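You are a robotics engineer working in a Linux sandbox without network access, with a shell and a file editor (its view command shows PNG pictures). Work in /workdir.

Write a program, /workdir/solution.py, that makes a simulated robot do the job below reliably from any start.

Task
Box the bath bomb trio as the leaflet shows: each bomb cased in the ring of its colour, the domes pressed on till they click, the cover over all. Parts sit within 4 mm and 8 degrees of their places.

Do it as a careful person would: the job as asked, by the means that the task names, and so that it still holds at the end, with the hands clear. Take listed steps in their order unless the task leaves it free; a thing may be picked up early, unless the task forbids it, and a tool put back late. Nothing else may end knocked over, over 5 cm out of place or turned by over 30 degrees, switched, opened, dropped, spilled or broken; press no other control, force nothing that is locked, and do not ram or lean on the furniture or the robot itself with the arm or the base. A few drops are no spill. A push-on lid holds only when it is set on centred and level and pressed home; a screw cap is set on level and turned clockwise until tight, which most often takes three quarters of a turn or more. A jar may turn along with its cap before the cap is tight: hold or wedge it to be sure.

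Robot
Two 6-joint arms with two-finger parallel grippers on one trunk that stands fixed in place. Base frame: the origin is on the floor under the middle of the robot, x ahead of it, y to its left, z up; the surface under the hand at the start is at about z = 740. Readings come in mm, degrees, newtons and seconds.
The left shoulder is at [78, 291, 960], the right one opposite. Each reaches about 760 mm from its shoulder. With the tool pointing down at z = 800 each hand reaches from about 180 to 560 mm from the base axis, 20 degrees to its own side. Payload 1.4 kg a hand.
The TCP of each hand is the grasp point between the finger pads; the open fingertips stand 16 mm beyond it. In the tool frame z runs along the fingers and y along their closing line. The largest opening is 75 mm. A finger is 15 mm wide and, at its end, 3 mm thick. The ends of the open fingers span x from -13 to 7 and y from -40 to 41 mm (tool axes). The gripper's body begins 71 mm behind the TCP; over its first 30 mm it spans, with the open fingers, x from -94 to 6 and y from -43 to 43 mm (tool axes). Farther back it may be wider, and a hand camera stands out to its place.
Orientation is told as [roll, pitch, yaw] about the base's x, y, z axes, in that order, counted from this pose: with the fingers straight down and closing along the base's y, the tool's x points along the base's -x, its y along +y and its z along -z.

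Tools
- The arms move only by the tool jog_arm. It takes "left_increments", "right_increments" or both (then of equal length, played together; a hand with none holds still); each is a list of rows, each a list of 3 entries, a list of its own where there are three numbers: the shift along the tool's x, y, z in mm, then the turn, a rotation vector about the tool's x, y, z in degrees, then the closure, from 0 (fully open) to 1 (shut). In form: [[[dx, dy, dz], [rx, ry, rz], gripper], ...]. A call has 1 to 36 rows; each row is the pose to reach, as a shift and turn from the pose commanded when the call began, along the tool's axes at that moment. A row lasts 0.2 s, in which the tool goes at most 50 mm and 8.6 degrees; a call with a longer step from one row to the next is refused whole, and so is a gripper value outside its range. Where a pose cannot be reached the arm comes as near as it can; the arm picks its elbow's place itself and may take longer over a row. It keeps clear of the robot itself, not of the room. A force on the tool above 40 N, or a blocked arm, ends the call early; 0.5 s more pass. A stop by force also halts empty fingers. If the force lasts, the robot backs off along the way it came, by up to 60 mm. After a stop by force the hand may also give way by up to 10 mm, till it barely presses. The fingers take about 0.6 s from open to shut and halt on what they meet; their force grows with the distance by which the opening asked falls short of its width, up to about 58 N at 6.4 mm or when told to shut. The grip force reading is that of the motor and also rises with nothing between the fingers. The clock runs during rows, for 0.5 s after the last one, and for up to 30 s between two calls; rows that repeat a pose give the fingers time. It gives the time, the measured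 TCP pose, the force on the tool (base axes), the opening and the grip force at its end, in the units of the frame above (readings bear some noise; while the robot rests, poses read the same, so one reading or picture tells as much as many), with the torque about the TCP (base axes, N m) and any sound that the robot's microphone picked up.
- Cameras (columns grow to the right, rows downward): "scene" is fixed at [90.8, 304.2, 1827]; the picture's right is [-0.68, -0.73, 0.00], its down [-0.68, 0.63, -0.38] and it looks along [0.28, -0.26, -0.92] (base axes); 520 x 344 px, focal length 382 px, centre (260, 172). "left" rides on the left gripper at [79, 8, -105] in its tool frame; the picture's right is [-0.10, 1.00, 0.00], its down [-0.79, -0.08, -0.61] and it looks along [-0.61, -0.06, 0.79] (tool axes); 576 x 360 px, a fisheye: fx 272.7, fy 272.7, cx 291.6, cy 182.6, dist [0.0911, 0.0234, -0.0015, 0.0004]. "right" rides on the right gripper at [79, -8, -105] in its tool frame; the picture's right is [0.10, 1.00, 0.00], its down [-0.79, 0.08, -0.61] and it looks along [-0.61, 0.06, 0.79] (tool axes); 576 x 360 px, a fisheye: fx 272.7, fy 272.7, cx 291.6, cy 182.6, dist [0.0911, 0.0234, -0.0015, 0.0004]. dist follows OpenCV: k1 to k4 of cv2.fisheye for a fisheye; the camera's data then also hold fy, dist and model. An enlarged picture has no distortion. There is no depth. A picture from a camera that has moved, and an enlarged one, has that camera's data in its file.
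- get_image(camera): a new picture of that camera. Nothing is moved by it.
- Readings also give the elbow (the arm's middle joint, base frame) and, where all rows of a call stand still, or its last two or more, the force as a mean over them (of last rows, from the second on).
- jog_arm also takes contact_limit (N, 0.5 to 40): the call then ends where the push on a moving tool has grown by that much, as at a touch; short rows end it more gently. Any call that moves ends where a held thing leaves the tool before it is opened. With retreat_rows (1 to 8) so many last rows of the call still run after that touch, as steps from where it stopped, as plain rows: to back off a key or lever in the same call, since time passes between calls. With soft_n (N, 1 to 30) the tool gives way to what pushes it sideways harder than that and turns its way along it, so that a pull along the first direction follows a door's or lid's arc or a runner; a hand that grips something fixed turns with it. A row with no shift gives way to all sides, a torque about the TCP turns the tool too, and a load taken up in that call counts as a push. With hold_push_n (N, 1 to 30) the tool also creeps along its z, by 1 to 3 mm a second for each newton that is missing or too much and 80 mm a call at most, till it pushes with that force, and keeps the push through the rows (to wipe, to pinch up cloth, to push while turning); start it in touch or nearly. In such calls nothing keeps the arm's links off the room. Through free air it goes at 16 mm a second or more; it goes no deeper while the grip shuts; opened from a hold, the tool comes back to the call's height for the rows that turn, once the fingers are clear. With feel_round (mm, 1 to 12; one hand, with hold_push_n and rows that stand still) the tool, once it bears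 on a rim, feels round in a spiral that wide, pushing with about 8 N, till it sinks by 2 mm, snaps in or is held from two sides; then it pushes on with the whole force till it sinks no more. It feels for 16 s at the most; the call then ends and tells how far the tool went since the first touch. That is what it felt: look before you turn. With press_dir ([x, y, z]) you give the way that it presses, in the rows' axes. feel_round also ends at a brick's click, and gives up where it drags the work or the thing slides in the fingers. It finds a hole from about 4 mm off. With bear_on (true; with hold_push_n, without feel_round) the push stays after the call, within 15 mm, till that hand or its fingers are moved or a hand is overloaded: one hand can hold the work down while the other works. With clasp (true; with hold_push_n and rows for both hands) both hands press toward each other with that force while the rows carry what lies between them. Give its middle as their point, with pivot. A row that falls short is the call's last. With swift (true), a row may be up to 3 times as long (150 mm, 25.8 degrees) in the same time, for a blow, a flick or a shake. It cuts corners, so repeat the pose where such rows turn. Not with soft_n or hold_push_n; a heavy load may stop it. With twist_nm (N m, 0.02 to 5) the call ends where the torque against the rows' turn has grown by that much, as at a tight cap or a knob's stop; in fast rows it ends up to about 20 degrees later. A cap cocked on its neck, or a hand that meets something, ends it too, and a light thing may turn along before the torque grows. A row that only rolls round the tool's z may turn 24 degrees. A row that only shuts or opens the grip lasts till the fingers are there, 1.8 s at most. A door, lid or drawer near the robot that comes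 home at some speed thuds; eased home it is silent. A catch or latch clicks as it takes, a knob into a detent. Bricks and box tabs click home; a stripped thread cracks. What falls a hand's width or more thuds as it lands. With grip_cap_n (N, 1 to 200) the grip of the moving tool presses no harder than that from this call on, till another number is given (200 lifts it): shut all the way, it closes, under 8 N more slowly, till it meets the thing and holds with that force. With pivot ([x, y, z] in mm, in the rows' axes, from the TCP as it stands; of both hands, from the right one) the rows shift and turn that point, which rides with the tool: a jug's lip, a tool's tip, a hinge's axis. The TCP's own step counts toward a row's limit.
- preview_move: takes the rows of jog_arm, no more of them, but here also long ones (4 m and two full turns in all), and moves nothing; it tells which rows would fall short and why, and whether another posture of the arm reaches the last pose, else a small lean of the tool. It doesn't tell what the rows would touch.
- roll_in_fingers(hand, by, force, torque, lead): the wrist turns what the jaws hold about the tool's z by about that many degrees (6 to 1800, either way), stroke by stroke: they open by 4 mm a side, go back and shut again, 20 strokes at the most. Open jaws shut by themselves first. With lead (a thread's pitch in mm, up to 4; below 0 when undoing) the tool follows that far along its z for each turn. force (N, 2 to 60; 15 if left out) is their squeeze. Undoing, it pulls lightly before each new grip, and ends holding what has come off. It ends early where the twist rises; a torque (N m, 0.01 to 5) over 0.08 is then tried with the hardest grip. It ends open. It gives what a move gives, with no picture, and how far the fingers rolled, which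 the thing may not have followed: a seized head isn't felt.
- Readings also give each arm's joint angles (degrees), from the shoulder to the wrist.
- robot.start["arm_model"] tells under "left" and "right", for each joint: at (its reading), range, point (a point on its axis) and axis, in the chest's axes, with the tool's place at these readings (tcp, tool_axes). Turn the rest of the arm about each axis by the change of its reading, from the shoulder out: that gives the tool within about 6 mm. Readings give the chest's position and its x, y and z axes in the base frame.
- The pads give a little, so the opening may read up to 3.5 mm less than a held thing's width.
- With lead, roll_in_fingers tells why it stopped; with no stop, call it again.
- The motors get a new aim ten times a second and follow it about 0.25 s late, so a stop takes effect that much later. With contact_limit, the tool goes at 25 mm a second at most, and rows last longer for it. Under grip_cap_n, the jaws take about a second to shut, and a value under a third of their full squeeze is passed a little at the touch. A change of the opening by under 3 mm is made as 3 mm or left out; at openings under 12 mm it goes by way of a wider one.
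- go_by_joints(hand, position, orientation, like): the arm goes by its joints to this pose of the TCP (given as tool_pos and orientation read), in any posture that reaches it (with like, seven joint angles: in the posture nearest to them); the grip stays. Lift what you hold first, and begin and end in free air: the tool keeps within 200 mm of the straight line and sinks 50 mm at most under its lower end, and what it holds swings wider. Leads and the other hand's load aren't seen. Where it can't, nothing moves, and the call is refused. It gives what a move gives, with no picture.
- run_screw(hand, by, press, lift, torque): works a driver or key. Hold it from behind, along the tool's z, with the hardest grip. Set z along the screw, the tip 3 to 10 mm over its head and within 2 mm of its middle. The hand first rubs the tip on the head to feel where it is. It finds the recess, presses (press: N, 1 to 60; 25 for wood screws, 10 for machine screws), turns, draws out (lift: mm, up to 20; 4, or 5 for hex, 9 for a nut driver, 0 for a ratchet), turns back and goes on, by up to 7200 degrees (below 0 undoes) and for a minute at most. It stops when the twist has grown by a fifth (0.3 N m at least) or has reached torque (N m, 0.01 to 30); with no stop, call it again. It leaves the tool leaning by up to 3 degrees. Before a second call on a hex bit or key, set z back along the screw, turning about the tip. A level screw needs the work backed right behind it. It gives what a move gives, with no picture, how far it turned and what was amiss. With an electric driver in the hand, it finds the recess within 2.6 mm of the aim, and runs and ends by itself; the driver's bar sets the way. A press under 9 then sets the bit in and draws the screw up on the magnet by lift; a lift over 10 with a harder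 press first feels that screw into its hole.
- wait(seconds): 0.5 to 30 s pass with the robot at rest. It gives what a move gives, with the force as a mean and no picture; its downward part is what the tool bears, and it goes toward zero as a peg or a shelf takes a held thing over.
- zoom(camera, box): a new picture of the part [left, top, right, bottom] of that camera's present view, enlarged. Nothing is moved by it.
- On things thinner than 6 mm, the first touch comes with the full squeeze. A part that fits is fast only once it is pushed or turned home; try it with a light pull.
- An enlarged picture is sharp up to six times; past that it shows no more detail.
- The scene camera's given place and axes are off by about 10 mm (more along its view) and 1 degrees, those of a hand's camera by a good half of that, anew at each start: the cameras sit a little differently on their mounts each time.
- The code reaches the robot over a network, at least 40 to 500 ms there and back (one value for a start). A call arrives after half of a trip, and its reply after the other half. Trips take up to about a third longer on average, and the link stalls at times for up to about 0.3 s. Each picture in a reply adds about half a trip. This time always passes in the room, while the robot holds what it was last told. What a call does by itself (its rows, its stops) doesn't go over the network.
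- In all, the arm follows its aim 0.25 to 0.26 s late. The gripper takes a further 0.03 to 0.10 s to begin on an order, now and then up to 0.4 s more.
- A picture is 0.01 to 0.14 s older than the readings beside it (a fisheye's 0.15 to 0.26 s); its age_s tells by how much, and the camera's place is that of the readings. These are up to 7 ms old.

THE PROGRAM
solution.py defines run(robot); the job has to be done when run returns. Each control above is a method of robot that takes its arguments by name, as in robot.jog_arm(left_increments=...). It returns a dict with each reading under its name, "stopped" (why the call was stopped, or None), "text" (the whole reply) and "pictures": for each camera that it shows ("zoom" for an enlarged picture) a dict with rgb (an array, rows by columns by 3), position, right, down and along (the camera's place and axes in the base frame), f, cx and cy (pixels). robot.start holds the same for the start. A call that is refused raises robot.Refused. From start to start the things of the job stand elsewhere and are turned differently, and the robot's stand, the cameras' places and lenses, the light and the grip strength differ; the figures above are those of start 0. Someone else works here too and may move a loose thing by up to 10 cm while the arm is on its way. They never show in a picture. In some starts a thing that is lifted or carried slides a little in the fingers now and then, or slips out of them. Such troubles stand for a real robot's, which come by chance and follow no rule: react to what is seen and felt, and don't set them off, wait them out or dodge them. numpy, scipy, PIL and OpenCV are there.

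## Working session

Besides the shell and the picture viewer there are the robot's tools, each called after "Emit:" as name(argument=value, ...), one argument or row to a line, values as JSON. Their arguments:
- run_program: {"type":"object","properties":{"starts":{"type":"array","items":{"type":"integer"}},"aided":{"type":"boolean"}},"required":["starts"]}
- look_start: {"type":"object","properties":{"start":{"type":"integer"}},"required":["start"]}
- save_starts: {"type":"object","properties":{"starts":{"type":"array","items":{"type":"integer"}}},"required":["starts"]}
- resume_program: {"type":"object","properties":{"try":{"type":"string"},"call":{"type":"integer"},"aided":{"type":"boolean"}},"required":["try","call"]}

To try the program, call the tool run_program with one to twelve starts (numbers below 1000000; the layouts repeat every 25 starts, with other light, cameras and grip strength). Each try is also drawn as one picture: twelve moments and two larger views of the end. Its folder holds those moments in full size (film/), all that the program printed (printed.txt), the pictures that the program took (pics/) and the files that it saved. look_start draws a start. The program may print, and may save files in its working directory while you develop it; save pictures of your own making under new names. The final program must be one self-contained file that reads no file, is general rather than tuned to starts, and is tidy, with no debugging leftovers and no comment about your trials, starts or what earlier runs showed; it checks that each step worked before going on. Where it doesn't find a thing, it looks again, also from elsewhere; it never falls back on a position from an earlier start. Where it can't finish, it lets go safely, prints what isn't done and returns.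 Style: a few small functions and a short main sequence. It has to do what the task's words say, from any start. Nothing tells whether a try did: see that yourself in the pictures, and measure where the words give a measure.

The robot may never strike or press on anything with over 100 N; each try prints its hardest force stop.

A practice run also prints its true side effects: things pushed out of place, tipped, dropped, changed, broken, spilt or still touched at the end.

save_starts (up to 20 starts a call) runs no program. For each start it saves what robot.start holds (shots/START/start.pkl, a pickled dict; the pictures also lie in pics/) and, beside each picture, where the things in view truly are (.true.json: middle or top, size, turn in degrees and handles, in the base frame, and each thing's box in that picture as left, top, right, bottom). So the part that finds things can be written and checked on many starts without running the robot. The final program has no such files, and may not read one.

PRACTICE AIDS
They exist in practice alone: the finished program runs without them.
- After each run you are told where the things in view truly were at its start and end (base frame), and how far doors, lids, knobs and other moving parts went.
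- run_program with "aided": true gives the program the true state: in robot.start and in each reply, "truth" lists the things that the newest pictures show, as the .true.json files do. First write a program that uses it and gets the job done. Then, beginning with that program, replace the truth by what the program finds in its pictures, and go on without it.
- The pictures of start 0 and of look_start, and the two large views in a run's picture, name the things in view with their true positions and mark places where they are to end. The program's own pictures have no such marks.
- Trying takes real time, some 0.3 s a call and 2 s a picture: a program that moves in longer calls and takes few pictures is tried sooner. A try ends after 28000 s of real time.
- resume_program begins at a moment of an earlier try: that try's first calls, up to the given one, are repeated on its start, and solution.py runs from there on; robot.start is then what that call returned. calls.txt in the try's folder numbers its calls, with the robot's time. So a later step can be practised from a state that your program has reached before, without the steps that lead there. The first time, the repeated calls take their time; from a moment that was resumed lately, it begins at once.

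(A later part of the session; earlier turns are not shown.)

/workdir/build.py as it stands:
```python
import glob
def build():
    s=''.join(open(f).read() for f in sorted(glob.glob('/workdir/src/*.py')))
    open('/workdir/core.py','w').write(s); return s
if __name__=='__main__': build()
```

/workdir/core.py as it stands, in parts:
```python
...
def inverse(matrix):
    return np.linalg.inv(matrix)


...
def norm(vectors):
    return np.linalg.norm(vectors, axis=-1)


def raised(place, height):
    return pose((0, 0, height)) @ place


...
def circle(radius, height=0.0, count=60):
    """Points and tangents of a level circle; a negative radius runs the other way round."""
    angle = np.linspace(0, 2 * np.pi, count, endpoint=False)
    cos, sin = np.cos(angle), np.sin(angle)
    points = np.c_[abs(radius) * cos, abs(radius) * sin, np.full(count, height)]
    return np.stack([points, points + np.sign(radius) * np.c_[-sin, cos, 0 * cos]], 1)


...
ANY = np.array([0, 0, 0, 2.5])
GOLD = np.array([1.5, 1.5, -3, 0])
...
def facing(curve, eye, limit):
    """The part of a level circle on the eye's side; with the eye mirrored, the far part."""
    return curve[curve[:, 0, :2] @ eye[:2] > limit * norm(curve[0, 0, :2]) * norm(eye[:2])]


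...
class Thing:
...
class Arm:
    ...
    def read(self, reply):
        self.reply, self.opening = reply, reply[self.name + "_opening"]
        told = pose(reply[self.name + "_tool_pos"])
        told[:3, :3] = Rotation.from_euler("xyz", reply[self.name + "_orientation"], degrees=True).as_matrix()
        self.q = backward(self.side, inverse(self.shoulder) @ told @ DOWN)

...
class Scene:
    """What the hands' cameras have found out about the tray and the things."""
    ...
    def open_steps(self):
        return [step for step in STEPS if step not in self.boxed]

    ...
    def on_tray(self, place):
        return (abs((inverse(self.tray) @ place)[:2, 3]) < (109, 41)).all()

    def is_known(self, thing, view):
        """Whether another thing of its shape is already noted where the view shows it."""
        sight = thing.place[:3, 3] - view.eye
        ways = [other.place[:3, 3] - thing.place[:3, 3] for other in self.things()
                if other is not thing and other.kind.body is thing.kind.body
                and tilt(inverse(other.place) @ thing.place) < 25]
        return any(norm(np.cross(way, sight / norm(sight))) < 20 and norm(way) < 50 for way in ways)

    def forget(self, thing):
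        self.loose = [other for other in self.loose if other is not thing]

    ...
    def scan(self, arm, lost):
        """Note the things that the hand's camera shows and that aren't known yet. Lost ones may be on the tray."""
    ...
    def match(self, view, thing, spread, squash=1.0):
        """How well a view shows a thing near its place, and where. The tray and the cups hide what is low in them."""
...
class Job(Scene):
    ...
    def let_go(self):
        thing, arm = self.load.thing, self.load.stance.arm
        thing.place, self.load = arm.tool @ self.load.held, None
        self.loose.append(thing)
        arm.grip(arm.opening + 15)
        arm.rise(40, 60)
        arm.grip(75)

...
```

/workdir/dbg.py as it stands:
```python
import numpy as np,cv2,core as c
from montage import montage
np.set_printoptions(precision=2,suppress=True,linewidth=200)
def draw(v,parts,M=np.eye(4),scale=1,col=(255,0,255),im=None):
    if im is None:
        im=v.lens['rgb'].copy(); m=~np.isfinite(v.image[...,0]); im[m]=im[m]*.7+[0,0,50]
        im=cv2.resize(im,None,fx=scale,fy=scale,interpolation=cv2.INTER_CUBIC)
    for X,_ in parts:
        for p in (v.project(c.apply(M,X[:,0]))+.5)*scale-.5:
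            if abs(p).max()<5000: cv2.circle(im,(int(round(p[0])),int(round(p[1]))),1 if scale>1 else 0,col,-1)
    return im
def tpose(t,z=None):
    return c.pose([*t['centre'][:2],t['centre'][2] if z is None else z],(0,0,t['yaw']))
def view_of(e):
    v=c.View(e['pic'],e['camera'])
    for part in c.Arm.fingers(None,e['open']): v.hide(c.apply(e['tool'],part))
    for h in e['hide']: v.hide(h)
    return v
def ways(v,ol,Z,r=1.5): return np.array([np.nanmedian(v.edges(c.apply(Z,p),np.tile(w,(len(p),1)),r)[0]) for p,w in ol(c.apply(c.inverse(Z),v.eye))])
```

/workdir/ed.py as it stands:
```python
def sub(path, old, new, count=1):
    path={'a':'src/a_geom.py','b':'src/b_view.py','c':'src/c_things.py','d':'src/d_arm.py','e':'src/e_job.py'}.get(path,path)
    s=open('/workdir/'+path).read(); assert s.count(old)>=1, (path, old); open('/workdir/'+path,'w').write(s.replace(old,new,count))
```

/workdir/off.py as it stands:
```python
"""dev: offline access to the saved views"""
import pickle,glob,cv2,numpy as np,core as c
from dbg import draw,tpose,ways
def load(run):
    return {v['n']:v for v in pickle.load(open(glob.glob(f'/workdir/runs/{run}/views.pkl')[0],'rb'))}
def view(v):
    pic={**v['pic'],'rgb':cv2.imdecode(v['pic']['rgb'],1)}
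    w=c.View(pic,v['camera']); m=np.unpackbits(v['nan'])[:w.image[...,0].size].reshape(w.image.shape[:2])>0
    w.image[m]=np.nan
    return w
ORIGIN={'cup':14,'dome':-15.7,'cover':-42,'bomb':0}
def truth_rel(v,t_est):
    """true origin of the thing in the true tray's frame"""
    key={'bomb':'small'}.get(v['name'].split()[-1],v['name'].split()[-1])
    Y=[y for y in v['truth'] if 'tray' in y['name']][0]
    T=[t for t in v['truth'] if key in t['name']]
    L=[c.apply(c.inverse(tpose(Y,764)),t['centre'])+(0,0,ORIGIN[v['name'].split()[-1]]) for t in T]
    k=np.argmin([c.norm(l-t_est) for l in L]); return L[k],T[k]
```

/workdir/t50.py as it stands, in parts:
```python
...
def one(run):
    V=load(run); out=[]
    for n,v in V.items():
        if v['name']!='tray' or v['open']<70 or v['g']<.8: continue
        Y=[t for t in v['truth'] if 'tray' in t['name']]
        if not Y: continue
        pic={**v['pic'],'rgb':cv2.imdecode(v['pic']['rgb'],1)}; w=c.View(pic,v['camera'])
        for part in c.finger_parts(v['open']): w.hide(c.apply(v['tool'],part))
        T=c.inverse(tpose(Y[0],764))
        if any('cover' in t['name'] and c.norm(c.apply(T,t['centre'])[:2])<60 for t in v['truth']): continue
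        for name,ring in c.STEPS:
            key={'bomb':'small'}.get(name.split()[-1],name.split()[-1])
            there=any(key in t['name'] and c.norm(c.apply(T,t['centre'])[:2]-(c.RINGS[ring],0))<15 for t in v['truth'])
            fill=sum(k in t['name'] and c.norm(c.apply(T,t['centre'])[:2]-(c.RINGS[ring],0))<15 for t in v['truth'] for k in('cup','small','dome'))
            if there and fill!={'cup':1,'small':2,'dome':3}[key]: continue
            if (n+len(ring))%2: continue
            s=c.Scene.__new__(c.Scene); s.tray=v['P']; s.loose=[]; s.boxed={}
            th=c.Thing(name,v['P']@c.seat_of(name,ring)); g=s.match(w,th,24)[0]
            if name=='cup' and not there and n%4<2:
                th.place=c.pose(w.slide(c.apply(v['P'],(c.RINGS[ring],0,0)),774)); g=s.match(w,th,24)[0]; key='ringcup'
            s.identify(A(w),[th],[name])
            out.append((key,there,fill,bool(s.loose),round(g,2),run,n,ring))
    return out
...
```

View /workdir/v/a.png

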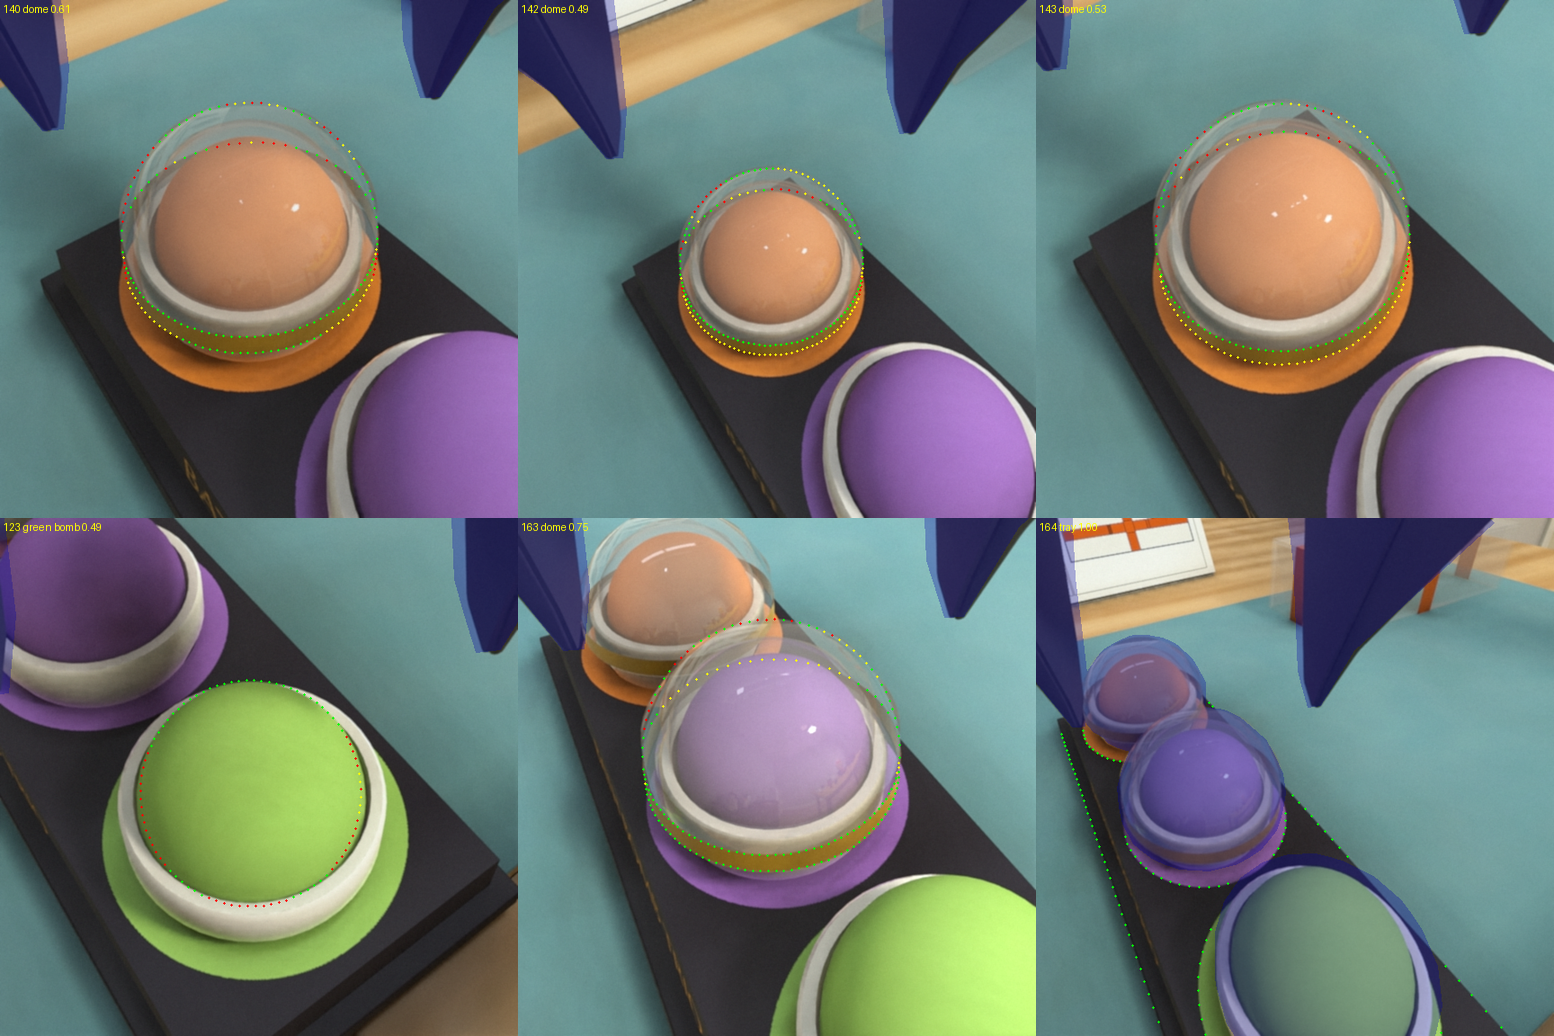

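```bash
cd /workdir && cat > t52.py <<'EOF'
from off import *
import glob,collections,re
from multiprocessing import Pool
def variant(a):
    def dome_outline(eye):
        P=c.dome_outline(eye); P[0]=(P[0][0],c.GOLD+a*c.ANY); return P
    return dome_outline
def one(r):
    V=load(r); out=[]; s=c.Scene.__new__(c.Scene); s.tray=None
    L=open(f'runs/{r}/log.txt').read().split('\n'); sits={int(l[5:].split()[0]) for i,l in enumerate(L) if 'meas_' in l and 'SEAT' in ''.join(L[i+1:i+3])}
    for n,v in V.items():
        if v['name']=='tray' and v['g']>.8: s.tray=v['P']
        if v['who']!='measure' or s.tray is None: continue
        if 'bomb' in v['name'] and n in sits:
            g,P=s.match(view(v),c.Thing(v['name'],c.raised(v['guess'],-12.5)),12)
            T=V[n+1]['P']; e=lambda P:c.norm((c.inverse(T)@P)[:3,3]-(c.RINGS[v['name'].split()[0]],0,14))
            out.append(('bomb',v['g'],g,e(v['P']),e(P)))
        if v['name']=='dome' and v['g']>.3 and (not v['held'] or n%3==0):
            w=view(v); R=[]
            for a in (0,.5,1):
                c.KINDS['dome'].outline=variant(a); R.append(s.match(w,c.Thing('dome',v['guess']),v['spread'],.952 if v['held'] and v['open']<56.4 else 1))
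            ring=round((c.inverse(s.tray)@v['P'])[0,3]/68)
            out.append(('held' if v['held'] else f'seated{ring}' if s.on_tray(v['P']) else 'loose',*[g for g,_ in R],*[c.norm((P-R[0][1])[:3,3]) for _,P in R[1:]]))
    return out
if __name__=='__main__':
    D=collections.defaultdict(list)
    for o in sum(Pool(2).map(one,[r[5:] for r in glob.glob('runs/036_*')]),[]): D[o[0]].append(o[1:])
    for k in sorted(D): print(k,len(D[k])); print(np.percentile(D[k],[0,10,50,90,100],axis=0).round(2).T)
EOF
time OMP_NUM_THREADS=1 python3 t52.py
```

```text
bomb 30
[[0.49 0.79 0.84 0.91 0.97]
 [0.7  0.72 0.77 0.84 0.86]
 [1.06 1.6  2.16 3.03 4.91]
 [0.36 0.66 1.76 2.62 6.29]]
held 53
[[0.67 0.74 0.79 0.89 0.92]
 [0.65 0.75 0.79 0.9  0.92]
 [0.66 0.76 0.82 0.9  0.92]
 [0.02 0.06 0.11 0.49 0.71]
 [0.03 0.06 0.12 0.48 0.7 ]]
loose 119
[[0.66 0.74 0.8  0.86 0.9 ]
 [0.68 0.75 0.8  0.87 0.92]
 [0.69 0.76 0.81 0.87 0.92]
 [0.01 0.01 0.05 0.16 0.42]
 [0.01 0.01 0.05 0.17 0.44]]
seated-1 30
[[0.49 0.55 0.61 0.67 0.7 ]
 [0.51 0.57 0.67 0.71 0.75]
 [0.54 0.64 0.71 0.77 0.8 ]
 [0.01 0.02 0.1  0.27 0.55]
 [0.01 0.04 0.15 0.34 0.63]]
seated0 30
[[0.69 0.71 0.75 0.79 0.82]
 [0.72 0.73 0.76 0.79 0.82]
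 [0.72 0.73 0.76 0.79 0.82]
 [0.05 0.09 0.19 0.35 0.41]
 [0.06 0.08 0.2  0.36 0.41]]
seated1 30
[[0.59 0.72 0.76 0.83 0.84]
 [0.62 0.74 0.78 0.84 0.87]
 [0.63 0.75 0.79 0.85 0.89]
 [0.02 0.06 0.15 0.51 0.65]
 [0.02 0.04 0.12 0.53 0.66]]
real	0m50.572s
user	1m28.430s
sys	0m2.463s
```

```bash
cd /workdir && sed -i 's/c.GOLD+a\*c.ANY/c.GOLD+a*np.array([-3,3,0,0])/' t52.py && time OMP_NUM_THREADS=1 python3 t52.py
```

```text
bomb 30
[[0.49 0.79 0.84 0.91 0.97]
 [0.7  0.72 0.77 0.84 0.86]
 [1.06 1.6  2.16 3.03 4.91]
 [0.36 0.66 1.76 2.62 6.29]]
held 53
[[0.67 0.74 0.79 0.89 0.92]
 [0.61 0.73 0.8  0.88 0.91]
 [0.6  0.7  0.78 0.85 0.89]
 [0.01 0.02 0.07 0.13 0.95]
 [0.01 0.03 0.12 0.38 6.43]]
loose 119
[[0.66 0.74 0.8  0.86 0.9 ]
 [0.64 0.72 0.79 0.84 0.89]
 [0.59 0.68 0.75 0.81 0.85]
 [0.   0.01 0.05 0.21 0.35]
 [0.01 0.03 0.09 0.41 0.81]]
seated-1 30
[[0.49 0.55 0.61 0.67 0.7 ]
 [0.49 0.59 0.64 0.71 0.73]
 [0.56 0.65 0.71 0.76 0.76]
 [0.01 0.01 0.04 0.1  0.37]
 [0.01 0.04 0.08 0.2  0.45]]
seated0 30
[[0.69 0.71 0.75 0.79 0.82]
 [0.69 0.71 0.75 0.79 0.82]
 [0.7  0.72 0.76 0.79 0.82]
 [0.   0.01 0.03 0.06 0.13]
 [0.   0.02 0.05 0.11 0.19]]
seated1 30
[[0.59 0.72 0.76 0.83 0.84]
 [0.55 0.63 0.69 0.74 0.78]
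 [0.49 0.54 0.63 0.69 0.71]
 [0.02 0.04 0.09 0.16 0.47]
 [0.05 0.07 0.15 0.38 0.61]]
real	0m52.599s
user	1m36.468s
sys	0m1.729s
```

```bash
cd /workdir && python3 - <<'EOF'
from ed import sub
sub('c','''    return [(facing(circle(29.8, 0.7, 120), eye, 0.2), GOLD), (facing(circle(-29.6, 5.6, 120), eye, 0.2), GOLD),
            (facing(circle(29.7, 6, 60), -eye, 0.2), GOLD * 2), (top[top[:, 0, 2] > 2] + (0, 0, 4.5), ANY * 1.5)]
''','''    return [(facing(circle(29.8, 0.7, 120), eye, 0.2), GOLD + 0.8 * ANY),
            (facing(circle(-29.6, 5.6, 120), eye, 0.2), GOLD), (facing(circle(29.7, 6, 60), -eye, 0.2), GOLD * 2),
            (top[top[:, 0, 2] > 2] + (0, 0, 4.5), ANY * 1.5)]
''')
sub('c','''    place: np.ndarray

    @property
    def kind''','''    place: np.ndarray
    missed: int = 0    # looks in a row that didn't show it

    @property
    def kind''')
sub('e','''        if score < 0.45:
            self.forget(thing)
''','''        if score < 0.45:
            thing.missed += 1
            if thing.missed > 1 or not self.on_tray(thing.place):
                self.forget(thing)
''')
sub('e','''        thing.place = place
        if self.is_known(thing, view):
''','''        thing.place, thing.missed = place, 0
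        if self.is_known(thing, view):
''')
sub('e','''kind.release), 25)
        self.let_go()
''','''kind.release), 25)
        self.let_go()
        load.thing.place = raised(load.thing.place, -kind.release)
''')
sub('e','return off < 8 if','return off < 10 if')
sub('e','norm(way) < 50 for','norm(way) < 60 for')
EOF
python3 build.py && cat > t53.py <<'EOF'
"""all identify views: dome scores where there is truly no dome"""
from off import *
import glob,collections
from multiprocessing import Pool
def one(r):
    V=load(r); out=[]; s=c.Scene.__new__(c.Scene); s.tray=None
    for n,v in V.items():
        if v['name']=='tray' and v['g']>.8: s.tray=v['P']
        if v['who']!='identify' or v['name']!='dome' or v['spread']!=24: continue
        w=view(v); g,P=s.match(w,c.Thing('dome',v['guess']),24)
        sight=P[:3,3]-w.eye; sight/=c.norm(sight)
        near=min([(c.norm(np.cross(np.array(t['centre'])-(0,0,15*('dome' in t['name']))-P[:3,3],sight))-8*('dome' in t['name']),t['name']) for t in v['truth'] if 'board' not in t['name']],default=(99,''))
        cup=V[n-1]['g'] if V[n-1]['name']=='cup' and V[n-1]['who']=='identify' else 0
        out.append((near[1] if near[0]<25 else 'nothing',v['g'],g,cup,r,n))
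    return out
if __name__=='__main__':
    D=collections.defaultdict(list)
    for o in sum(Pool(2).map(one,[r[5:] for k in ('032','036') for r in glob.glob(f'runs/{k}_*')]),[]): D[o[0]].append(o[1:])
    for k in sorted(D):
        print(k,len(D[k]),'old',np.percentile([x[0] for x in D[k]],[0,10,50,90,100]).round(2),'new',np.percentile([x[1] for x in D[k]],[0,10,50,90,100]).round(2))
        if 'dome' not in k: print('   ',[(round(x[0],2),round(x[1],2),round(x[2],2),*x[3:]) for x in D[k] if x[1]>.56 and x[1]>x[2]-.05])
EOF
time OMP_NUM_THREADS=1 python3 t53.py
```

```text
case cup 51 old [0.05 0.13 0.18 0.28 0.67] new [0.14 0.25 0.33 0.43 0.88]
    []
case dome 66 old [0.62 0.73 0.79 0.84 0.91] new [0.61 0.75 0.8  0.84 0.91]
gift tray 2 old [0.35 0.36 0.37 0.38 0.38] new [0.38 0.38 0.38 0.38 0.38]
    []
nothing 153 old [0.05 0.07 0.1  0.19 0.85] new [0.06 0.08 0.18 0.33 0.88]
    [(np.float64(0.83), np.float64(0.88), np.float64(0.46), '032_start32', 33), (np.float64(0.85), np.float64(0.84), np.float64(0.41), '032_start32', 35), (np.float64(0.85), np.float64(0.85), np.float64(0.26), '036_start103', 37), (np.float64(0.8), np.float64(0.85), np.float64(0.34), '036_start103', 45), (np.float64(0.8), np.float64(0.83), np.float64(0.38), '036_start107', 33), (np.float64(0.83), np.float64(0.85), np.float64(0.47), '036_start107', 35)]
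ribboned cover 3 old [0.08 0.08 0.1  0.1  0.1 ] new [0.08 0.08 0.1  0.1  0.1 ]
    []
small bath bomb 12 old [0.14 0.16 0.22 0.24 0.3 ] new [0.13 0.17 0.21 0.24 0.34]
    []
real	0m23.531s
user	0m40.663s
sys	0m2.364s
```

```bash
cd /workdir && sed -i "s/for name,ring in c.STEPS:/for name,ring in c.STEPS[6:9]:/" t50.py && time OMP_NUM_THREADS=1 python3 t50.py
```

```text
('dome', False, np.int64(0)) 117 accepted 1 scores [0.17 0.3  0.47 0.54 0.65] [(np.float64(0.5), '032_start32', 77, 'green')]
('dome', False, np.int64(1)) 28 accepted 0 scores [0.04 0.22 0.4  0.53 0.64] []
('dome', False, np.int64(2)) 45 accepted 1 scores [0.19 0.22 0.37 0.62 0.75] [(np.float64(0.75), '032_start32', 179, 'green')]
('dome', True, np.int64(3)) 48 accepted 19 scores [0.08 0.32 0.67 0.76 0.87] []
real	1m40.643s
user	3m12.141s
sys	0m4.721s
```

```bash
cd /workdir && python3 - <<'EOF'
from ed import sub
sub('e','''        """Look round till all that is still to be boxed is known. What was lost near a place is sought there first."""
        tour, wanted = self.tour(near), Counter(name for name, _ in self.open_steps())
        while (missing := wanted - Counter(thing.name for thing in self.loose)) and (arm := next(tour, None)):
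            self.scan(arm, () if near is None else missing)
''','''        """Look round till all that is still to be boxed is known. What one round doesn't show counts as lost."""
        wanted = Counter(name for name, _ in self.open_steps())
        for again in (False, True):
            tour = self.tour(near)
            while (missing := wanted - Counter(thing.name for thing in self.loose)) and (arm := next(tour, None)):
                self.scan(arm, missing if again else ())
''')
EOF
python3 build.py
```

```text
(no output)
```

Emit:
run_program(
  starts=[113,115,116,117,118,119,120,121,122,123,124,127],
  aided=true,
)

```text
start 113: the program ran to its end; ended at 1135 s after 624 calls; force stops 0; side effects: none; picture: runs/037_start113/film.png
truly, at the start (base frame, mm): gift tray middle [460.0, 52.0, 755.0], turned 121.0 degrees; case cup middle [597.0, 214.0, 760.0], turned -95.0 degrees; small bath bomb middle [426.0, 290.0, 768.0], turned 133.0 degrees; case cup middle [634.0, 319.0, 760.0], turned -85.0 degrees; small bath bomb middle [596.0, 422.0, 768.0], turned 54.0 degrees; case cup middle [682.0, 470.0, 757.0], turned -13.0 degrees; small bath bomb middle [504.0, 235.0, 772.0], turned -91.0 degrees; ribboned cover middle [666.0, -304.0, 788.0], turned -162.0 degrees; case dome middle [406.0, -136.0, 762.0], turned 109.0 degrees; case dome middle [387.0, -234.0, 762.0], turned -97.0 degrees; case dome middle [440.0, -398.0, 760.0], turned 71.0 degrees; bath bomb board middle [501.0, 45.0, 747.0], turned -91.0 degrees
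truly, at the end (base frame, mm): gift tray middle [459.0, 52.0, 755.0], turned 121.0 degrees; case cup middle [492.0, -5.0, 766.0], turned -122.0 degrees; small bath bomb middle [492.0, -5.0, 778.0], turned 92.0 degrees; case cup middle [457.0, 53.0, 766.0], turned -121.0 degrees; small bath bomb middle [457.0, 54.0, 778.0], turned 7.0 degrees; case cup middle [423.0, 112.0, 766.0], turned -88.0 degrees; small bath bomb middle [422.0, 112.0, 778.0], turned -113.0 degrees; ribboned cover middle [459.0, 52.0, 794.0], turned -59.0 degrees; case dome middle [492.0, -5.0, 790.0], turned 125.0 degrees; case dome middle [457.0, 53.0, 790.0], turned -20.0 degrees; case dome middle [423.0, 112.0, 790.0], turned -180.0 degrees

start 115: the program ran to its end; ended at 1017 s after 660 calls; force stops 0; side effects: none; picture: runs/037_start115/film.png
truly, at the start (base frame, mm): gift tray middle [342.0, 36.0, 755.0], turned -126.0 degrees; case cup middle [515.0, -46.0, 760.0], turned -7.0 degrees; small bath bomb middle [442.0, 330.0, 768.0], turned -157.0 degrees; case cup middle [579.0, 388.0, 757.0], turned 152.0 degrees; small bath bomb middle [369.0, 453.0, 768.0], turned -6.0 degrees; case cup middle [480.0, 457.0, 760.0], turned -36.0 degrees; small bath bomb middle [352.0, 235.0, 768.0], turned 65.0 degrees; ribboned cover middle [570.0, -269.0, 788.0], turned -18.0 degrees; case dome middle [290.0, -189.0, 762.0], turned -135.0 degrees; case dome middle [296.0, -373.0, 762.0], turned -106.0 degrees; case dome middle [308.0, -290.0, 762.0], turned 87.0 degrees; bath bomb board middle [402.0, 33.0, 747.0], turned -90.0 degrees; bath bomb leaflet middle [713.0, 105.0, 873.0], turned -98.0 degrees
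truly, at the end (base frame, mm): gift tray middle [342.0, 35.0, 755.0], turned -125.0 degrees; case cup middle [380.0, 91.0, 766.0], turned 14.0 degrees; small bath bomb middle [380.0, 90.0, 778.0], turned -142.0 degrees; case cup middle [341.0, 34.0, 766.0], turned 118.0 degrees; small bath bomb middle [340.0, 34.0, 778.0], turned -121.0 degrees; case cup middle [301.0, -20.0, 766.0], turned -154.0 degrees; small bath bomb middle [300.0, -20.0, 778.0], turned -7.0 degrees; ribboned cover middle [342.0, 36.0, 794.0], turned 54.0 degrees; case dome middle [380.0, 91.0, 790.0], turned -128.0 degrees; case dome middle [301.0, -20.0, 790.0], turned 36.0 degrees; case dome middle [341.0, 34.0, 790.0], turned 103.0 degrees
dome, green ring: the tray isn't seen where it was
dome, green ring: the tray isn't seen where it was

start 116: the program ran to its end; ended at 854 s after 576 calls; force stops 0; side effects: none; picture: runs/037_start116/film.png
truly, at the start (base frame, mm): gift tray middle [441.0, 81.0, 755.0], turned -90.0 degrees; case cup middle [299.0, 71.0, 760.0], turned 110.0 degrees; small bath bomb middle [444.0, 538.0, 762.0], turned -122.0 degrees; case cup middle [343.0, 548.0, 754.0], turned 61.0 degrees; small bath bomb middle [314.0, 353.0, 768.0], turned 125.0 degrees; case cup middle [544.0, 487.0, 760.0], turned 89.0 degrees; small bath bomb middle [341.0, 165.0, 768.0], turned -31.0 degrees; ribboned cover middle [488.0, -204.0, 788.0], turned -90.0 degrees; case dome middle [309.0, -26.0, 762.0], turned 174.0 degrees; case dome middle [320.0, -183.0, 762.0], turned 1.0 degrees; case dome middle [353.0, -302.0, 762.0], turned 20.0 degrees; bath bomb board middle [391.0, 81.0, 747.0], turned -90.0 degrees
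truly, at the end (base frame, mm): gift tray middle [439.0, 82.0, 755.0], turned -89.0 degrees; case cup middle [437.0, 149.0, 766.0], turned 130.0 degrees; small bath bomb middle [437.0, 150.0, 778.0], turned 154.0 degrees; case cup middle [439.0, 14.0, 766.0], turned -33.0 degrees; small bath bomb middle [438.0, 83.0, 778.0], turned 55.0 degrees; case cup middle [438.0, 82.0, 766.0], turned 5.0 degrees; small bath bomb middle [439.0, 14.0, 778.0], turned -56.0 degrees; ribboned cover middle [440.0, 82.0, 794.0], turned -89.0 degrees; case dome middle [437.0, 149.0, 790.0], turned 173.0 degrees; case dome middle [438.0, 82.0, 790.0], turned 2.0 degrees; case dome middle [439.0, 14.0, 790.0], turned 93.0 degrees

start 117: the program ran to its end; ended at 821 s after 597 calls; force stops 0; side effects: none; picture: runs/037_start117/film.png
truly, at the start (base frame, mm): gift tray middle [452.0, 18.0, 755.0], turned -69.0 degrees; case cup middle [520.0, 199.0, 760.0], turned 13.0 degrees; small bath bomb middle [306.0, 338.0, 768.0], turned -178.0 degrees; case cup middle [484.0, 480.0, 758.0], turned 101.0 degrees; small bath bomb middle [474.0, 329.0, 768.0], turned -141.0 degrees; case cup middle [572.0, 373.0, 757.0], turned 148.0 degrees; small bath bomb middle [328.0, 132.0, 768.0], turned -26.0 degrees; ribboned cover middle [404.0, -412.0, 787.0], turned -104.0 degrees; case dome middle [286.0, 19.0, 762.0], turned 105.0 degrees; case dome middle [285.0, -228.0, 762.0], turned -2.0 degrees; case dome middle [401.0, -217.0, 762.0], turned -67.0 degrees; bath bomb board middle [399.0, 40.0, 747.0], turned -90.0 degrees
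truly, at the end (base frame, mm): gift tray middle [451.0, 19.0, 755.0], turned -69.0 degrees; case cup middle [425.0, 82.0, 766.0], turned -8.0 degrees; small bath bomb middle [425.0, 83.0, 778.0], turned 127.0 degrees; case cup middle [476.0, -45.0, 766.0], turned 37.0 degrees; small bath bomb middle [450.0, 20.0, 778.0], turned 177.0 degrees; case cup middle [450.0, 19.0, 766.0], turned 104.0 degrees; small bath bomb middle [477.0, -46.0, 778.0], turned -34.0 degrees; ribboned cover middle [451.0, 18.0, 794.0], turned -69.0 degrees; case dome middle [425.0, 82.0, 790.0], turned 124.0 degrees; case dome middle [476.0, -45.0, 790.0], turned 25.0 degrees; case dome middle [450.0, 19.0, 790.0], turned 20.0 degrees

start 118: the program ran to its end; ended at 1565 s after 804 calls; force stops 0; side effects: none; picture: runs/037_start118/film.png
truly, at the start (base frame, mm): gift tray middle [501.0, -78.0, 755.0], turned -108.0 degrees; case cup middle [629.0, 110.0, 760.0], turned -64.0 degrees; small bath bomb middle [621.0, 403.0, 762.0], turned -80.0 degrees; case cup middle [637.0, 201.0, 760.0], turned 43.0 degrees; small bath bomb middle [485.0, 241.0, 768.0], turned -172.0 degrees; case cup middle [712.0, 342.0, 760.0], turned -98.0 degrees; small bath bomb middle [496.0, 159.0, 768.0], turned -1.0 degrees; ribboned cover middle [651.0, -334.0, 788.0], turned -90.0 degrees; case dome middle [471.0, -264.0, 762.0], turned -7.0 degrees; case dome middle [461.0, -412.0, 762.0], turned 110.0 degrees; case dome middle [552.0, -390.0, 762.0], turned 5.0 degrees
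truly, at the end (base frame, mm): gift tray middle [501.0, -79.0, 755.0], turned -108.0 degrees; case cup middle [520.0, -14.0, 766.0], turned -80.0 degrees; small bath bomb middle [520.0, -14.0, 778.0], turned -157.0 degrees; case cup middle [500.0, -79.0, 766.0], turned -13.0 degrees; small bath bomb middle [499.0, -78.0, 778.0], turned 123.0 degrees; case cup middle [478.0, -144.0, 766.0], turned -111.0 degrees; small bath bomb middle [478.0, -143.0, 778.0], turned -19.0 degrees; ribboned cover middle [501.0, -79.0, 794.0], turned -108.0 degrees; case dome middle [520.0, -14.0, 790.0], turned 24.0 degrees; case dome middle [478.0, -144.0, 790.0], turned 179.0 degrees; case dome middle [500.0, -79.0, 790.0], turned 43.0 degrees
cup, purple ring: the cup isn't seen where it should be
cover, purple ring: the cover doesn't go in

start 119: the program ran to its end; ended at 1118 s after 588 calls; force stops 0; side effects: none; picture: runs/037_start119/film.png
truly, at the start (base frame, mm): gift tray middle [499.0, -35.0, 755.0], turned -90.0 degrees; case cup middle [536.0, 138.0, 760.0], turned -173.0 degrees; small bath bomb middle [531.0, 295.0, 768.0], turned 54.0 degrees; case cup middle [362.0, 327.0, 760.0], turned 149.0 degrees; small bath bomb middle [526.0, 454.0, 762.0], turned 99.0 degrees; case cup middle [630.0, 303.0, 754.0], turned 133.0 degrees; small bath bomb middle [411.0, 82.0, 768.0], turned -173.0 degrees; ribboned cover middle [583.0, -390.0, 788.0], turned -130.0 degrees; case dome middle [373.0, -25.0, 762.0], turned 29.0 degrees; case dome middle [409.0, -326.0, 762.0], turned -66.0 degrees; case dome middle [370.0, -429.0, 762.0], turned -83.0 degrees; bath bomb board middle [449.0, -35.0, 747.0], turned -90.0 degrees
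truly, at the end (base frame, mm): gift tray middle [497.0, -35.0, 755.0], turned -90.0 degrees; case cup middle [497.0, 34.0, 766.0], turned 174.0 degrees; small bath bomb middle [497.0, 34.0, 778.0], turned -8.0 degrees; case cup middle [496.0, -104.0, 766.0], turned 120.0 degrees; small bath bomb middle [496.0, -36.0, 778.0], turned 27.0 degrees; case cup middle [497.0, -35.0, 766.0], turned 64.0 degrees; small bath bomb middle [496.0, -105.0, 778.0], turned -151.0 degrees; ribboned cover middle [498.0, -35.0, 794.0], turned -90.0 degrees; case dome middle [497.0, 34.0, 790.0], turned 13.0 degrees; case dome middle [497.0, -35.0, 790.0], turned 0.0 degrees; case dome middle [496.0, -104.0, 790.0], turned 11.0 degrees

start 120: the program ran to its end; ended at 1241 s after 685 calls; force stops 0; side effects: none; picture: runs/037_start120/film.png
truly, at the start (base frame, mm): gift tray middle [376.0, -105.0, 755.0], turned -90.0 degrees; case cup middle [220.0, -18.0, 760.0], turned -116.0 degrees; small bath bomb middle [249.0, 260.0, 768.0], turned 173.0 degrees; case cup middle [525.0, 257.0, 754.0], turned 148.0 degrees; small bath bomb middle [253.0, 131.0, 768.0], turned 68.0 degrees; case cup middle [475.0, 172.0, 760.0], turned -91.0 degrees; small bath bomb middle [294.0, 32.0, 768.0], turned -9.0 degrees; ribboned cover middle [452.0, -498.0, 788.0], turned 65.0 degrees; case dome middle [249.0, -130.0, 762.0], turned 32.0 degrees; case dome middle [309.0, -355.0, 762.0], turned 98.0 degrees; case dome middle [201.0, -573.0, 756.0], turned -2.0 degrees; bath bomb board middle [326.0, -105.0, 747.0], turned -90.0 degrees; bath bomb leaflet middle [659.0, -130.0, 873.0], turned -75.0 degrees
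truly, at the end (base frame, mm): gift tray middle [375.0, -105.0, 755.0], turned -90.0 degrees; case cup middle [374.0, -37.0, 766.0], turned -42.0 degrees; small bath bomb middle [373.0, -37.0, 778.0], turned -169.0 degrees; case cup middle [374.0, -172.0, 766.0], turned 95.0 degrees; small bath bomb middle [373.0, -104.0, 778.0], turned 76.0 degrees; case cup middle [374.0, -105.0, 766.0], turned -126.0 degrees; small bath bomb middle [374.0, -173.0, 778.0], turned -30.0 degrees; ribboned cover middle [375.0, -105.0, 794.0], turned 90.0 degrees; case dome middle [374.0, -37.0, 790.0], turned 37.0 degrees; case dome middle [374.0, -105.0, 790.0], turned -155.0 degrees; case dome middle [374.0, -172.0, 790.0], turned 93.0 degrees; bath bomb board middle [327.0, -105.0, 747.0], turned -90.0 degrees
cup, orange ring: the right arm fell short
dome, green ring: the hand doesn't get to the dome

start 121: the program ran to its end; ended at 1014 s after 598 calls; force stops 0; side effects: none; picture: runs/037_start121/film.png
truly, at the start (base frame, mm): gift tray middle [374.0, 37.0, 755.0], turned 0.0 degrees; case cup middle [542.0, 113.0, 760.0], turned -174.0 degrees; small bath bomb middle [541.0, 396.0, 768.0], turned 31.0 degrees; case cup middle [451.0, 410.0, 760.0], turned -21.0 degrees; small bath bomb middle [353.0, 428.0, 768.0], turned -179.0 degrees; case cup middle [575.0, 466.0, 754.0], turned 171.0 degrees; small bath bomb middle [399.0, 125.0, 768.0], turned -162.0 degrees; ribboned cover middle [512.0, -242.0, 788.0], turned -92.0 degrees; case dome middle [283.0, -94.0, 762.0], turned -29.0 degrees; case dome middle [288.0, -245.0, 762.0], turned -41.0 degrees; case dome middle [473.0, -455.0, 756.0], turned 44.0 degrees
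truly, at the end (base frame, mm): gift tray middle [374.0, 36.0, 755.0], turned 0.0 degrees; case cup middle [306.0, 35.0, 766.0], turned 159.0 degrees; small bath bomb middle [305.0, 35.0, 778.0], turned -10.0 degrees; case cup middle [372.0, 36.0, 766.0], turned -63.0 degrees; small bath bomb middle [372.0, 36.0, 778.0], turned 121.0 degrees; case cup middle [440.0, 37.0, 766.0], turned 120.0 degrees; small bath bomb middle [440.0, 37.0, 778.0], turned -171.0 degrees; ribboned cover middle [374.0, 37.0, 794.0], turned -180.0 degrees; case dome middle [306.0, 35.0, 790.0], turned -58.0 degrees; case dome middle [372.0, 36.0, 790.0], turned -68.0 degrees; case dome middle [440.0, 37.0, 790.0], turned 92.0 degrees
cup, purple ring: the cup isn't seen where it should be

start 122: the program ran to its end; ended at 1069 s after 678 calls; force stops 0; side effects: none; picture: runs/037_start122/film.png
truly, at the start (base frame, mm): gift tray middle [549.0, -60.0, 755.0], turned -90.0 degrees; case cup middle [633.0, 128.0, 760.0], turned 8.0 degrees; small bath bomb middle [418.0, 235.0, 768.0], turned 89.0 degrees; case cup middle [564.0, 259.0, 760.0], turned -141.0 degrees; small bath bomb middle [589.0, 397.0, 762.0], turned -6.0 degrees; case cup middle [407.0, 306.0, 760.0], turned 30.0 degrees; small bath bomb middle [466.0, -102.0, 768.0], turned 114.0 degrees; ribboned cover middle [599.0, -296.0, 788.0], turned -96.0 degrees; case dome middle [406.0, -222.0, 762.0], turned -95.0 degrees; case dome middle [525.0, -503.0, 760.0], turned -159.0 degrees; case dome middle [392.0, -417.0, 762.0], turned -64.0 degrees; bath bomb board middle [499.0, -60.0, 747.0], turned -90.0 degrees
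truly, at the end (base frame, mm): gift tray middle [548.0, -60.0, 755.0], turned -90.0 degrees; case cup middle [549.0, 8.0, 766.0], turned -5.0 degrees; small bath bomb middle [549.0, 7.0, 778.0], turned 50.0 degrees; case cup middle [549.0, -59.0, 766.0], turned -146.0 degrees; small bath bomb middle [549.0, -60.0, 778.0], turned -48.0 degrees; case cup middle [547.0, -128.0, 766.0], turned 54.0 degrees; small bath bomb middle [547.0, -127.0, 778.0], turned 126.0 degrees; ribboned cover middle [547.0, -60.0, 794.0], turned -90.0 degrees; case dome middle [549.0, 8.0, 790.0], turned -61.0 degrees; case dome middle [547.0, -128.0, 790.0], turned -69.0 degrees; case dome middle [549.0, -59.0, 790.0], turned 28.0 degrees

start 123: the program ran to its end; ended at 930 s after 626 calls; force stops 0; side effects: none; picture: runs/037_start123/film.png
truly, at the start (base frame, mm): gift tray middle [434.0, 66.0, 755.0], turned 173.0 degrees; case cup middle [565.0, 269.0, 760.0], turned -13.0 degrees; small bath bomb middle [359.0, 416.0, 768.0], turned -46.0 degrees; case cup middle [536.0, 378.0, 760.0], turned -67.0 degrees; small bath bomb middle [335.0, 327.0, 768.0], turned -75.0 degrees; case cup middle [562.0, 475.0, 760.0], turned 116.0 degrees; small bath bomb middle [412.0, 232.0, 768.0], turned -42.0 degrees; ribboned cover middle [626.0, -219.0, 787.0], turned -155.0 degrees; case dome middle [448.0, -56.0, 762.0], turned -10.0 degrees; case dome middle [368.0, -329.0, 762.0], turned -52.0 degrees; case dome middle [485.0, -378.0, 756.0], turned 123.0 degrees; bath bomb board middle [449.0, 90.0, 747.0], turned -90.0 degrees
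truly, at the end (base frame, mm): gift tray middle [433.0, 66.0, 755.0], turned 173.0 degrees; case cup middle [500.0, 59.0, 766.0], turned -39.0 degrees; small bath bomb middle [499.0, 60.0, 778.0], turned -97.0 degrees; case cup middle [432.0, 67.0, 766.0], turned -96.0 degrees; small bath bomb middle [431.0, 67.0, 778.0], turned -116.0 degrees; case cup middle [364.0, 74.0, 766.0], turned 78.0 degrees; small bath bomb middle [363.0, 74.0, 778.0], turned -68.0 degrees; ribboned cover middle [433.0, 67.0, 794.0], turned 173.0 degrees; case dome middle [500.0, 59.0, 790.0], turned 4.0 degrees; case dome middle [432.0, 67.0, 790.0], turned -30.0 degrees; case dome middle [364.0, 74.0, 790.0], turned 157.0 degrees

start 124: the program ran to its end; ended at 1107 s after 726 calls; force stops 0; side effects: none; picture: runs/037_start124/film.png
truly, at the start (base frame, mm): gift tray middle [502.0, 20.0, 755.0], turned -3.0 degrees; case cup middle [608.0, 130.0, 760.0], turned -66.0 degrees; small bath bomb middle [449.0, 411.0, 768.0], turned 16.0 degrees; case cup middle [627.0, 292.0, 760.0], turned -85.0 degrees; small bath bomb middle [464.0, 336.0, 768.0], turned 29.0 degrees; case cup middle [683.0, 389.0, 760.0], turned -120.0 degrees; small bath bomb middle [533.0, 134.0, 768.0], turned -172.0 degrees; ribboned cover middle [710.0, -311.0, 788.0], turned 102.0 degrees; case dome middle [688.0, -134.0, 762.0], turned -81.0 degrees; case dome middle [489.0, -242.0, 762.0], turned 170.0 degrees; case dome middle [528.0, -375.0, 762.0], turned 157.0 degrees
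truly, at the end (base frame, mm): gift tray middle [501.0, 19.0, 755.0], turned -3.0 degrees; case cup middle [432.0, 22.0, 766.0], turned -86.0 degrees; small bath bomb middle [432.0, 22.0, 778.0], turned -34.0 degrees; case cup middle [500.0, 19.0, 766.0], turned -115.0 degrees; small bath bomb middle [500.0, 20.0, 778.0], turned -8.0 degrees; case cup middle [569.0, 15.0, 766.0], turned -127.0 degrees; small bath bomb middle [569.0, 16.0, 778.0], turned 175.0 degrees; ribboned cover middle [500.0, 19.0, 794.0], turned 177.0 degrees; case dome middle [500.0, 19.0, 790.0], turned -57.0 degrees; case dome middle [432.0, 22.0, 790.0], turned -172.0 degrees; case dome middle [569.0, 15.0, 790.0], turned -173.0 degrees

start 127: the program ran to its end; ended at 1032 s after 669 calls; force stops 0; side effects: none; picture: runs/037_start127/film.png
truly, at the start (base frame, mm): gift tray middle [541.0, -5.0, 755.0], turned 88.0 degrees; case cup middle [418.0, 27.0, 760.0], turned 97.0 degrees; small bath bomb middle [401.0, 295.0, 768.0], turned 116.0 degrees; case cup middle [431.0, 394.0, 760.0], turned -4.0 degrees; small bath bomb middle [518.0, 443.0, 762.0], turned -114.0 degrees; case cup middle [564.0, 333.0, 760.0], turned -166.0 degrees; small bath bomb middle [450.0, 144.0, 768.0], turned 108.0 degrees; ribboned cover middle [645.0, -320.0, 788.0], turned -2.0 degrees; case dome middle [555.0, -178.0, 762.0], turned 53.0 degrees; case dome middle [409.0, -298.0, 762.0], turned 145.0 degrees; case dome middle [580.0, -430.0, 762.0], turned 116.0 degrees; bath bomb board middle [499.0, -15.0, 747.0], turned -89.0 degrees
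truly, at the end (base frame, mm): gift tray middle [540.0, -5.0, 755.0], turned 88.0 degrees; case cup middle [537.0, -73.0, 766.0], turned 81.0 degrees; small bath bomb middle [537.0, -74.0, 778.0], turned 59.0 degrees; case cup middle [542.0, 62.0, 766.0], turned -90.0 degrees; small bath bomb middle [539.0, -6.0, 778.0], turned 162.0 degrees; case cup middle [540.0, -6.0, 766.0], turned 131.0 degrees; small bath bomb middle [542.0, 63.0, 778.0], turned 75.0 degrees; ribboned cover middle [540.0, -6.0, 794.0], turned 88.0 degrees; case dome middle [537.0, -73.0, 790.0], turned 97.0 degrees; case dome middle [540.0, -6.0, 790.0], turned -151.0 degrees; case dome middle [542.0, 62.0, 790.0], turned 167.0 degrees
```

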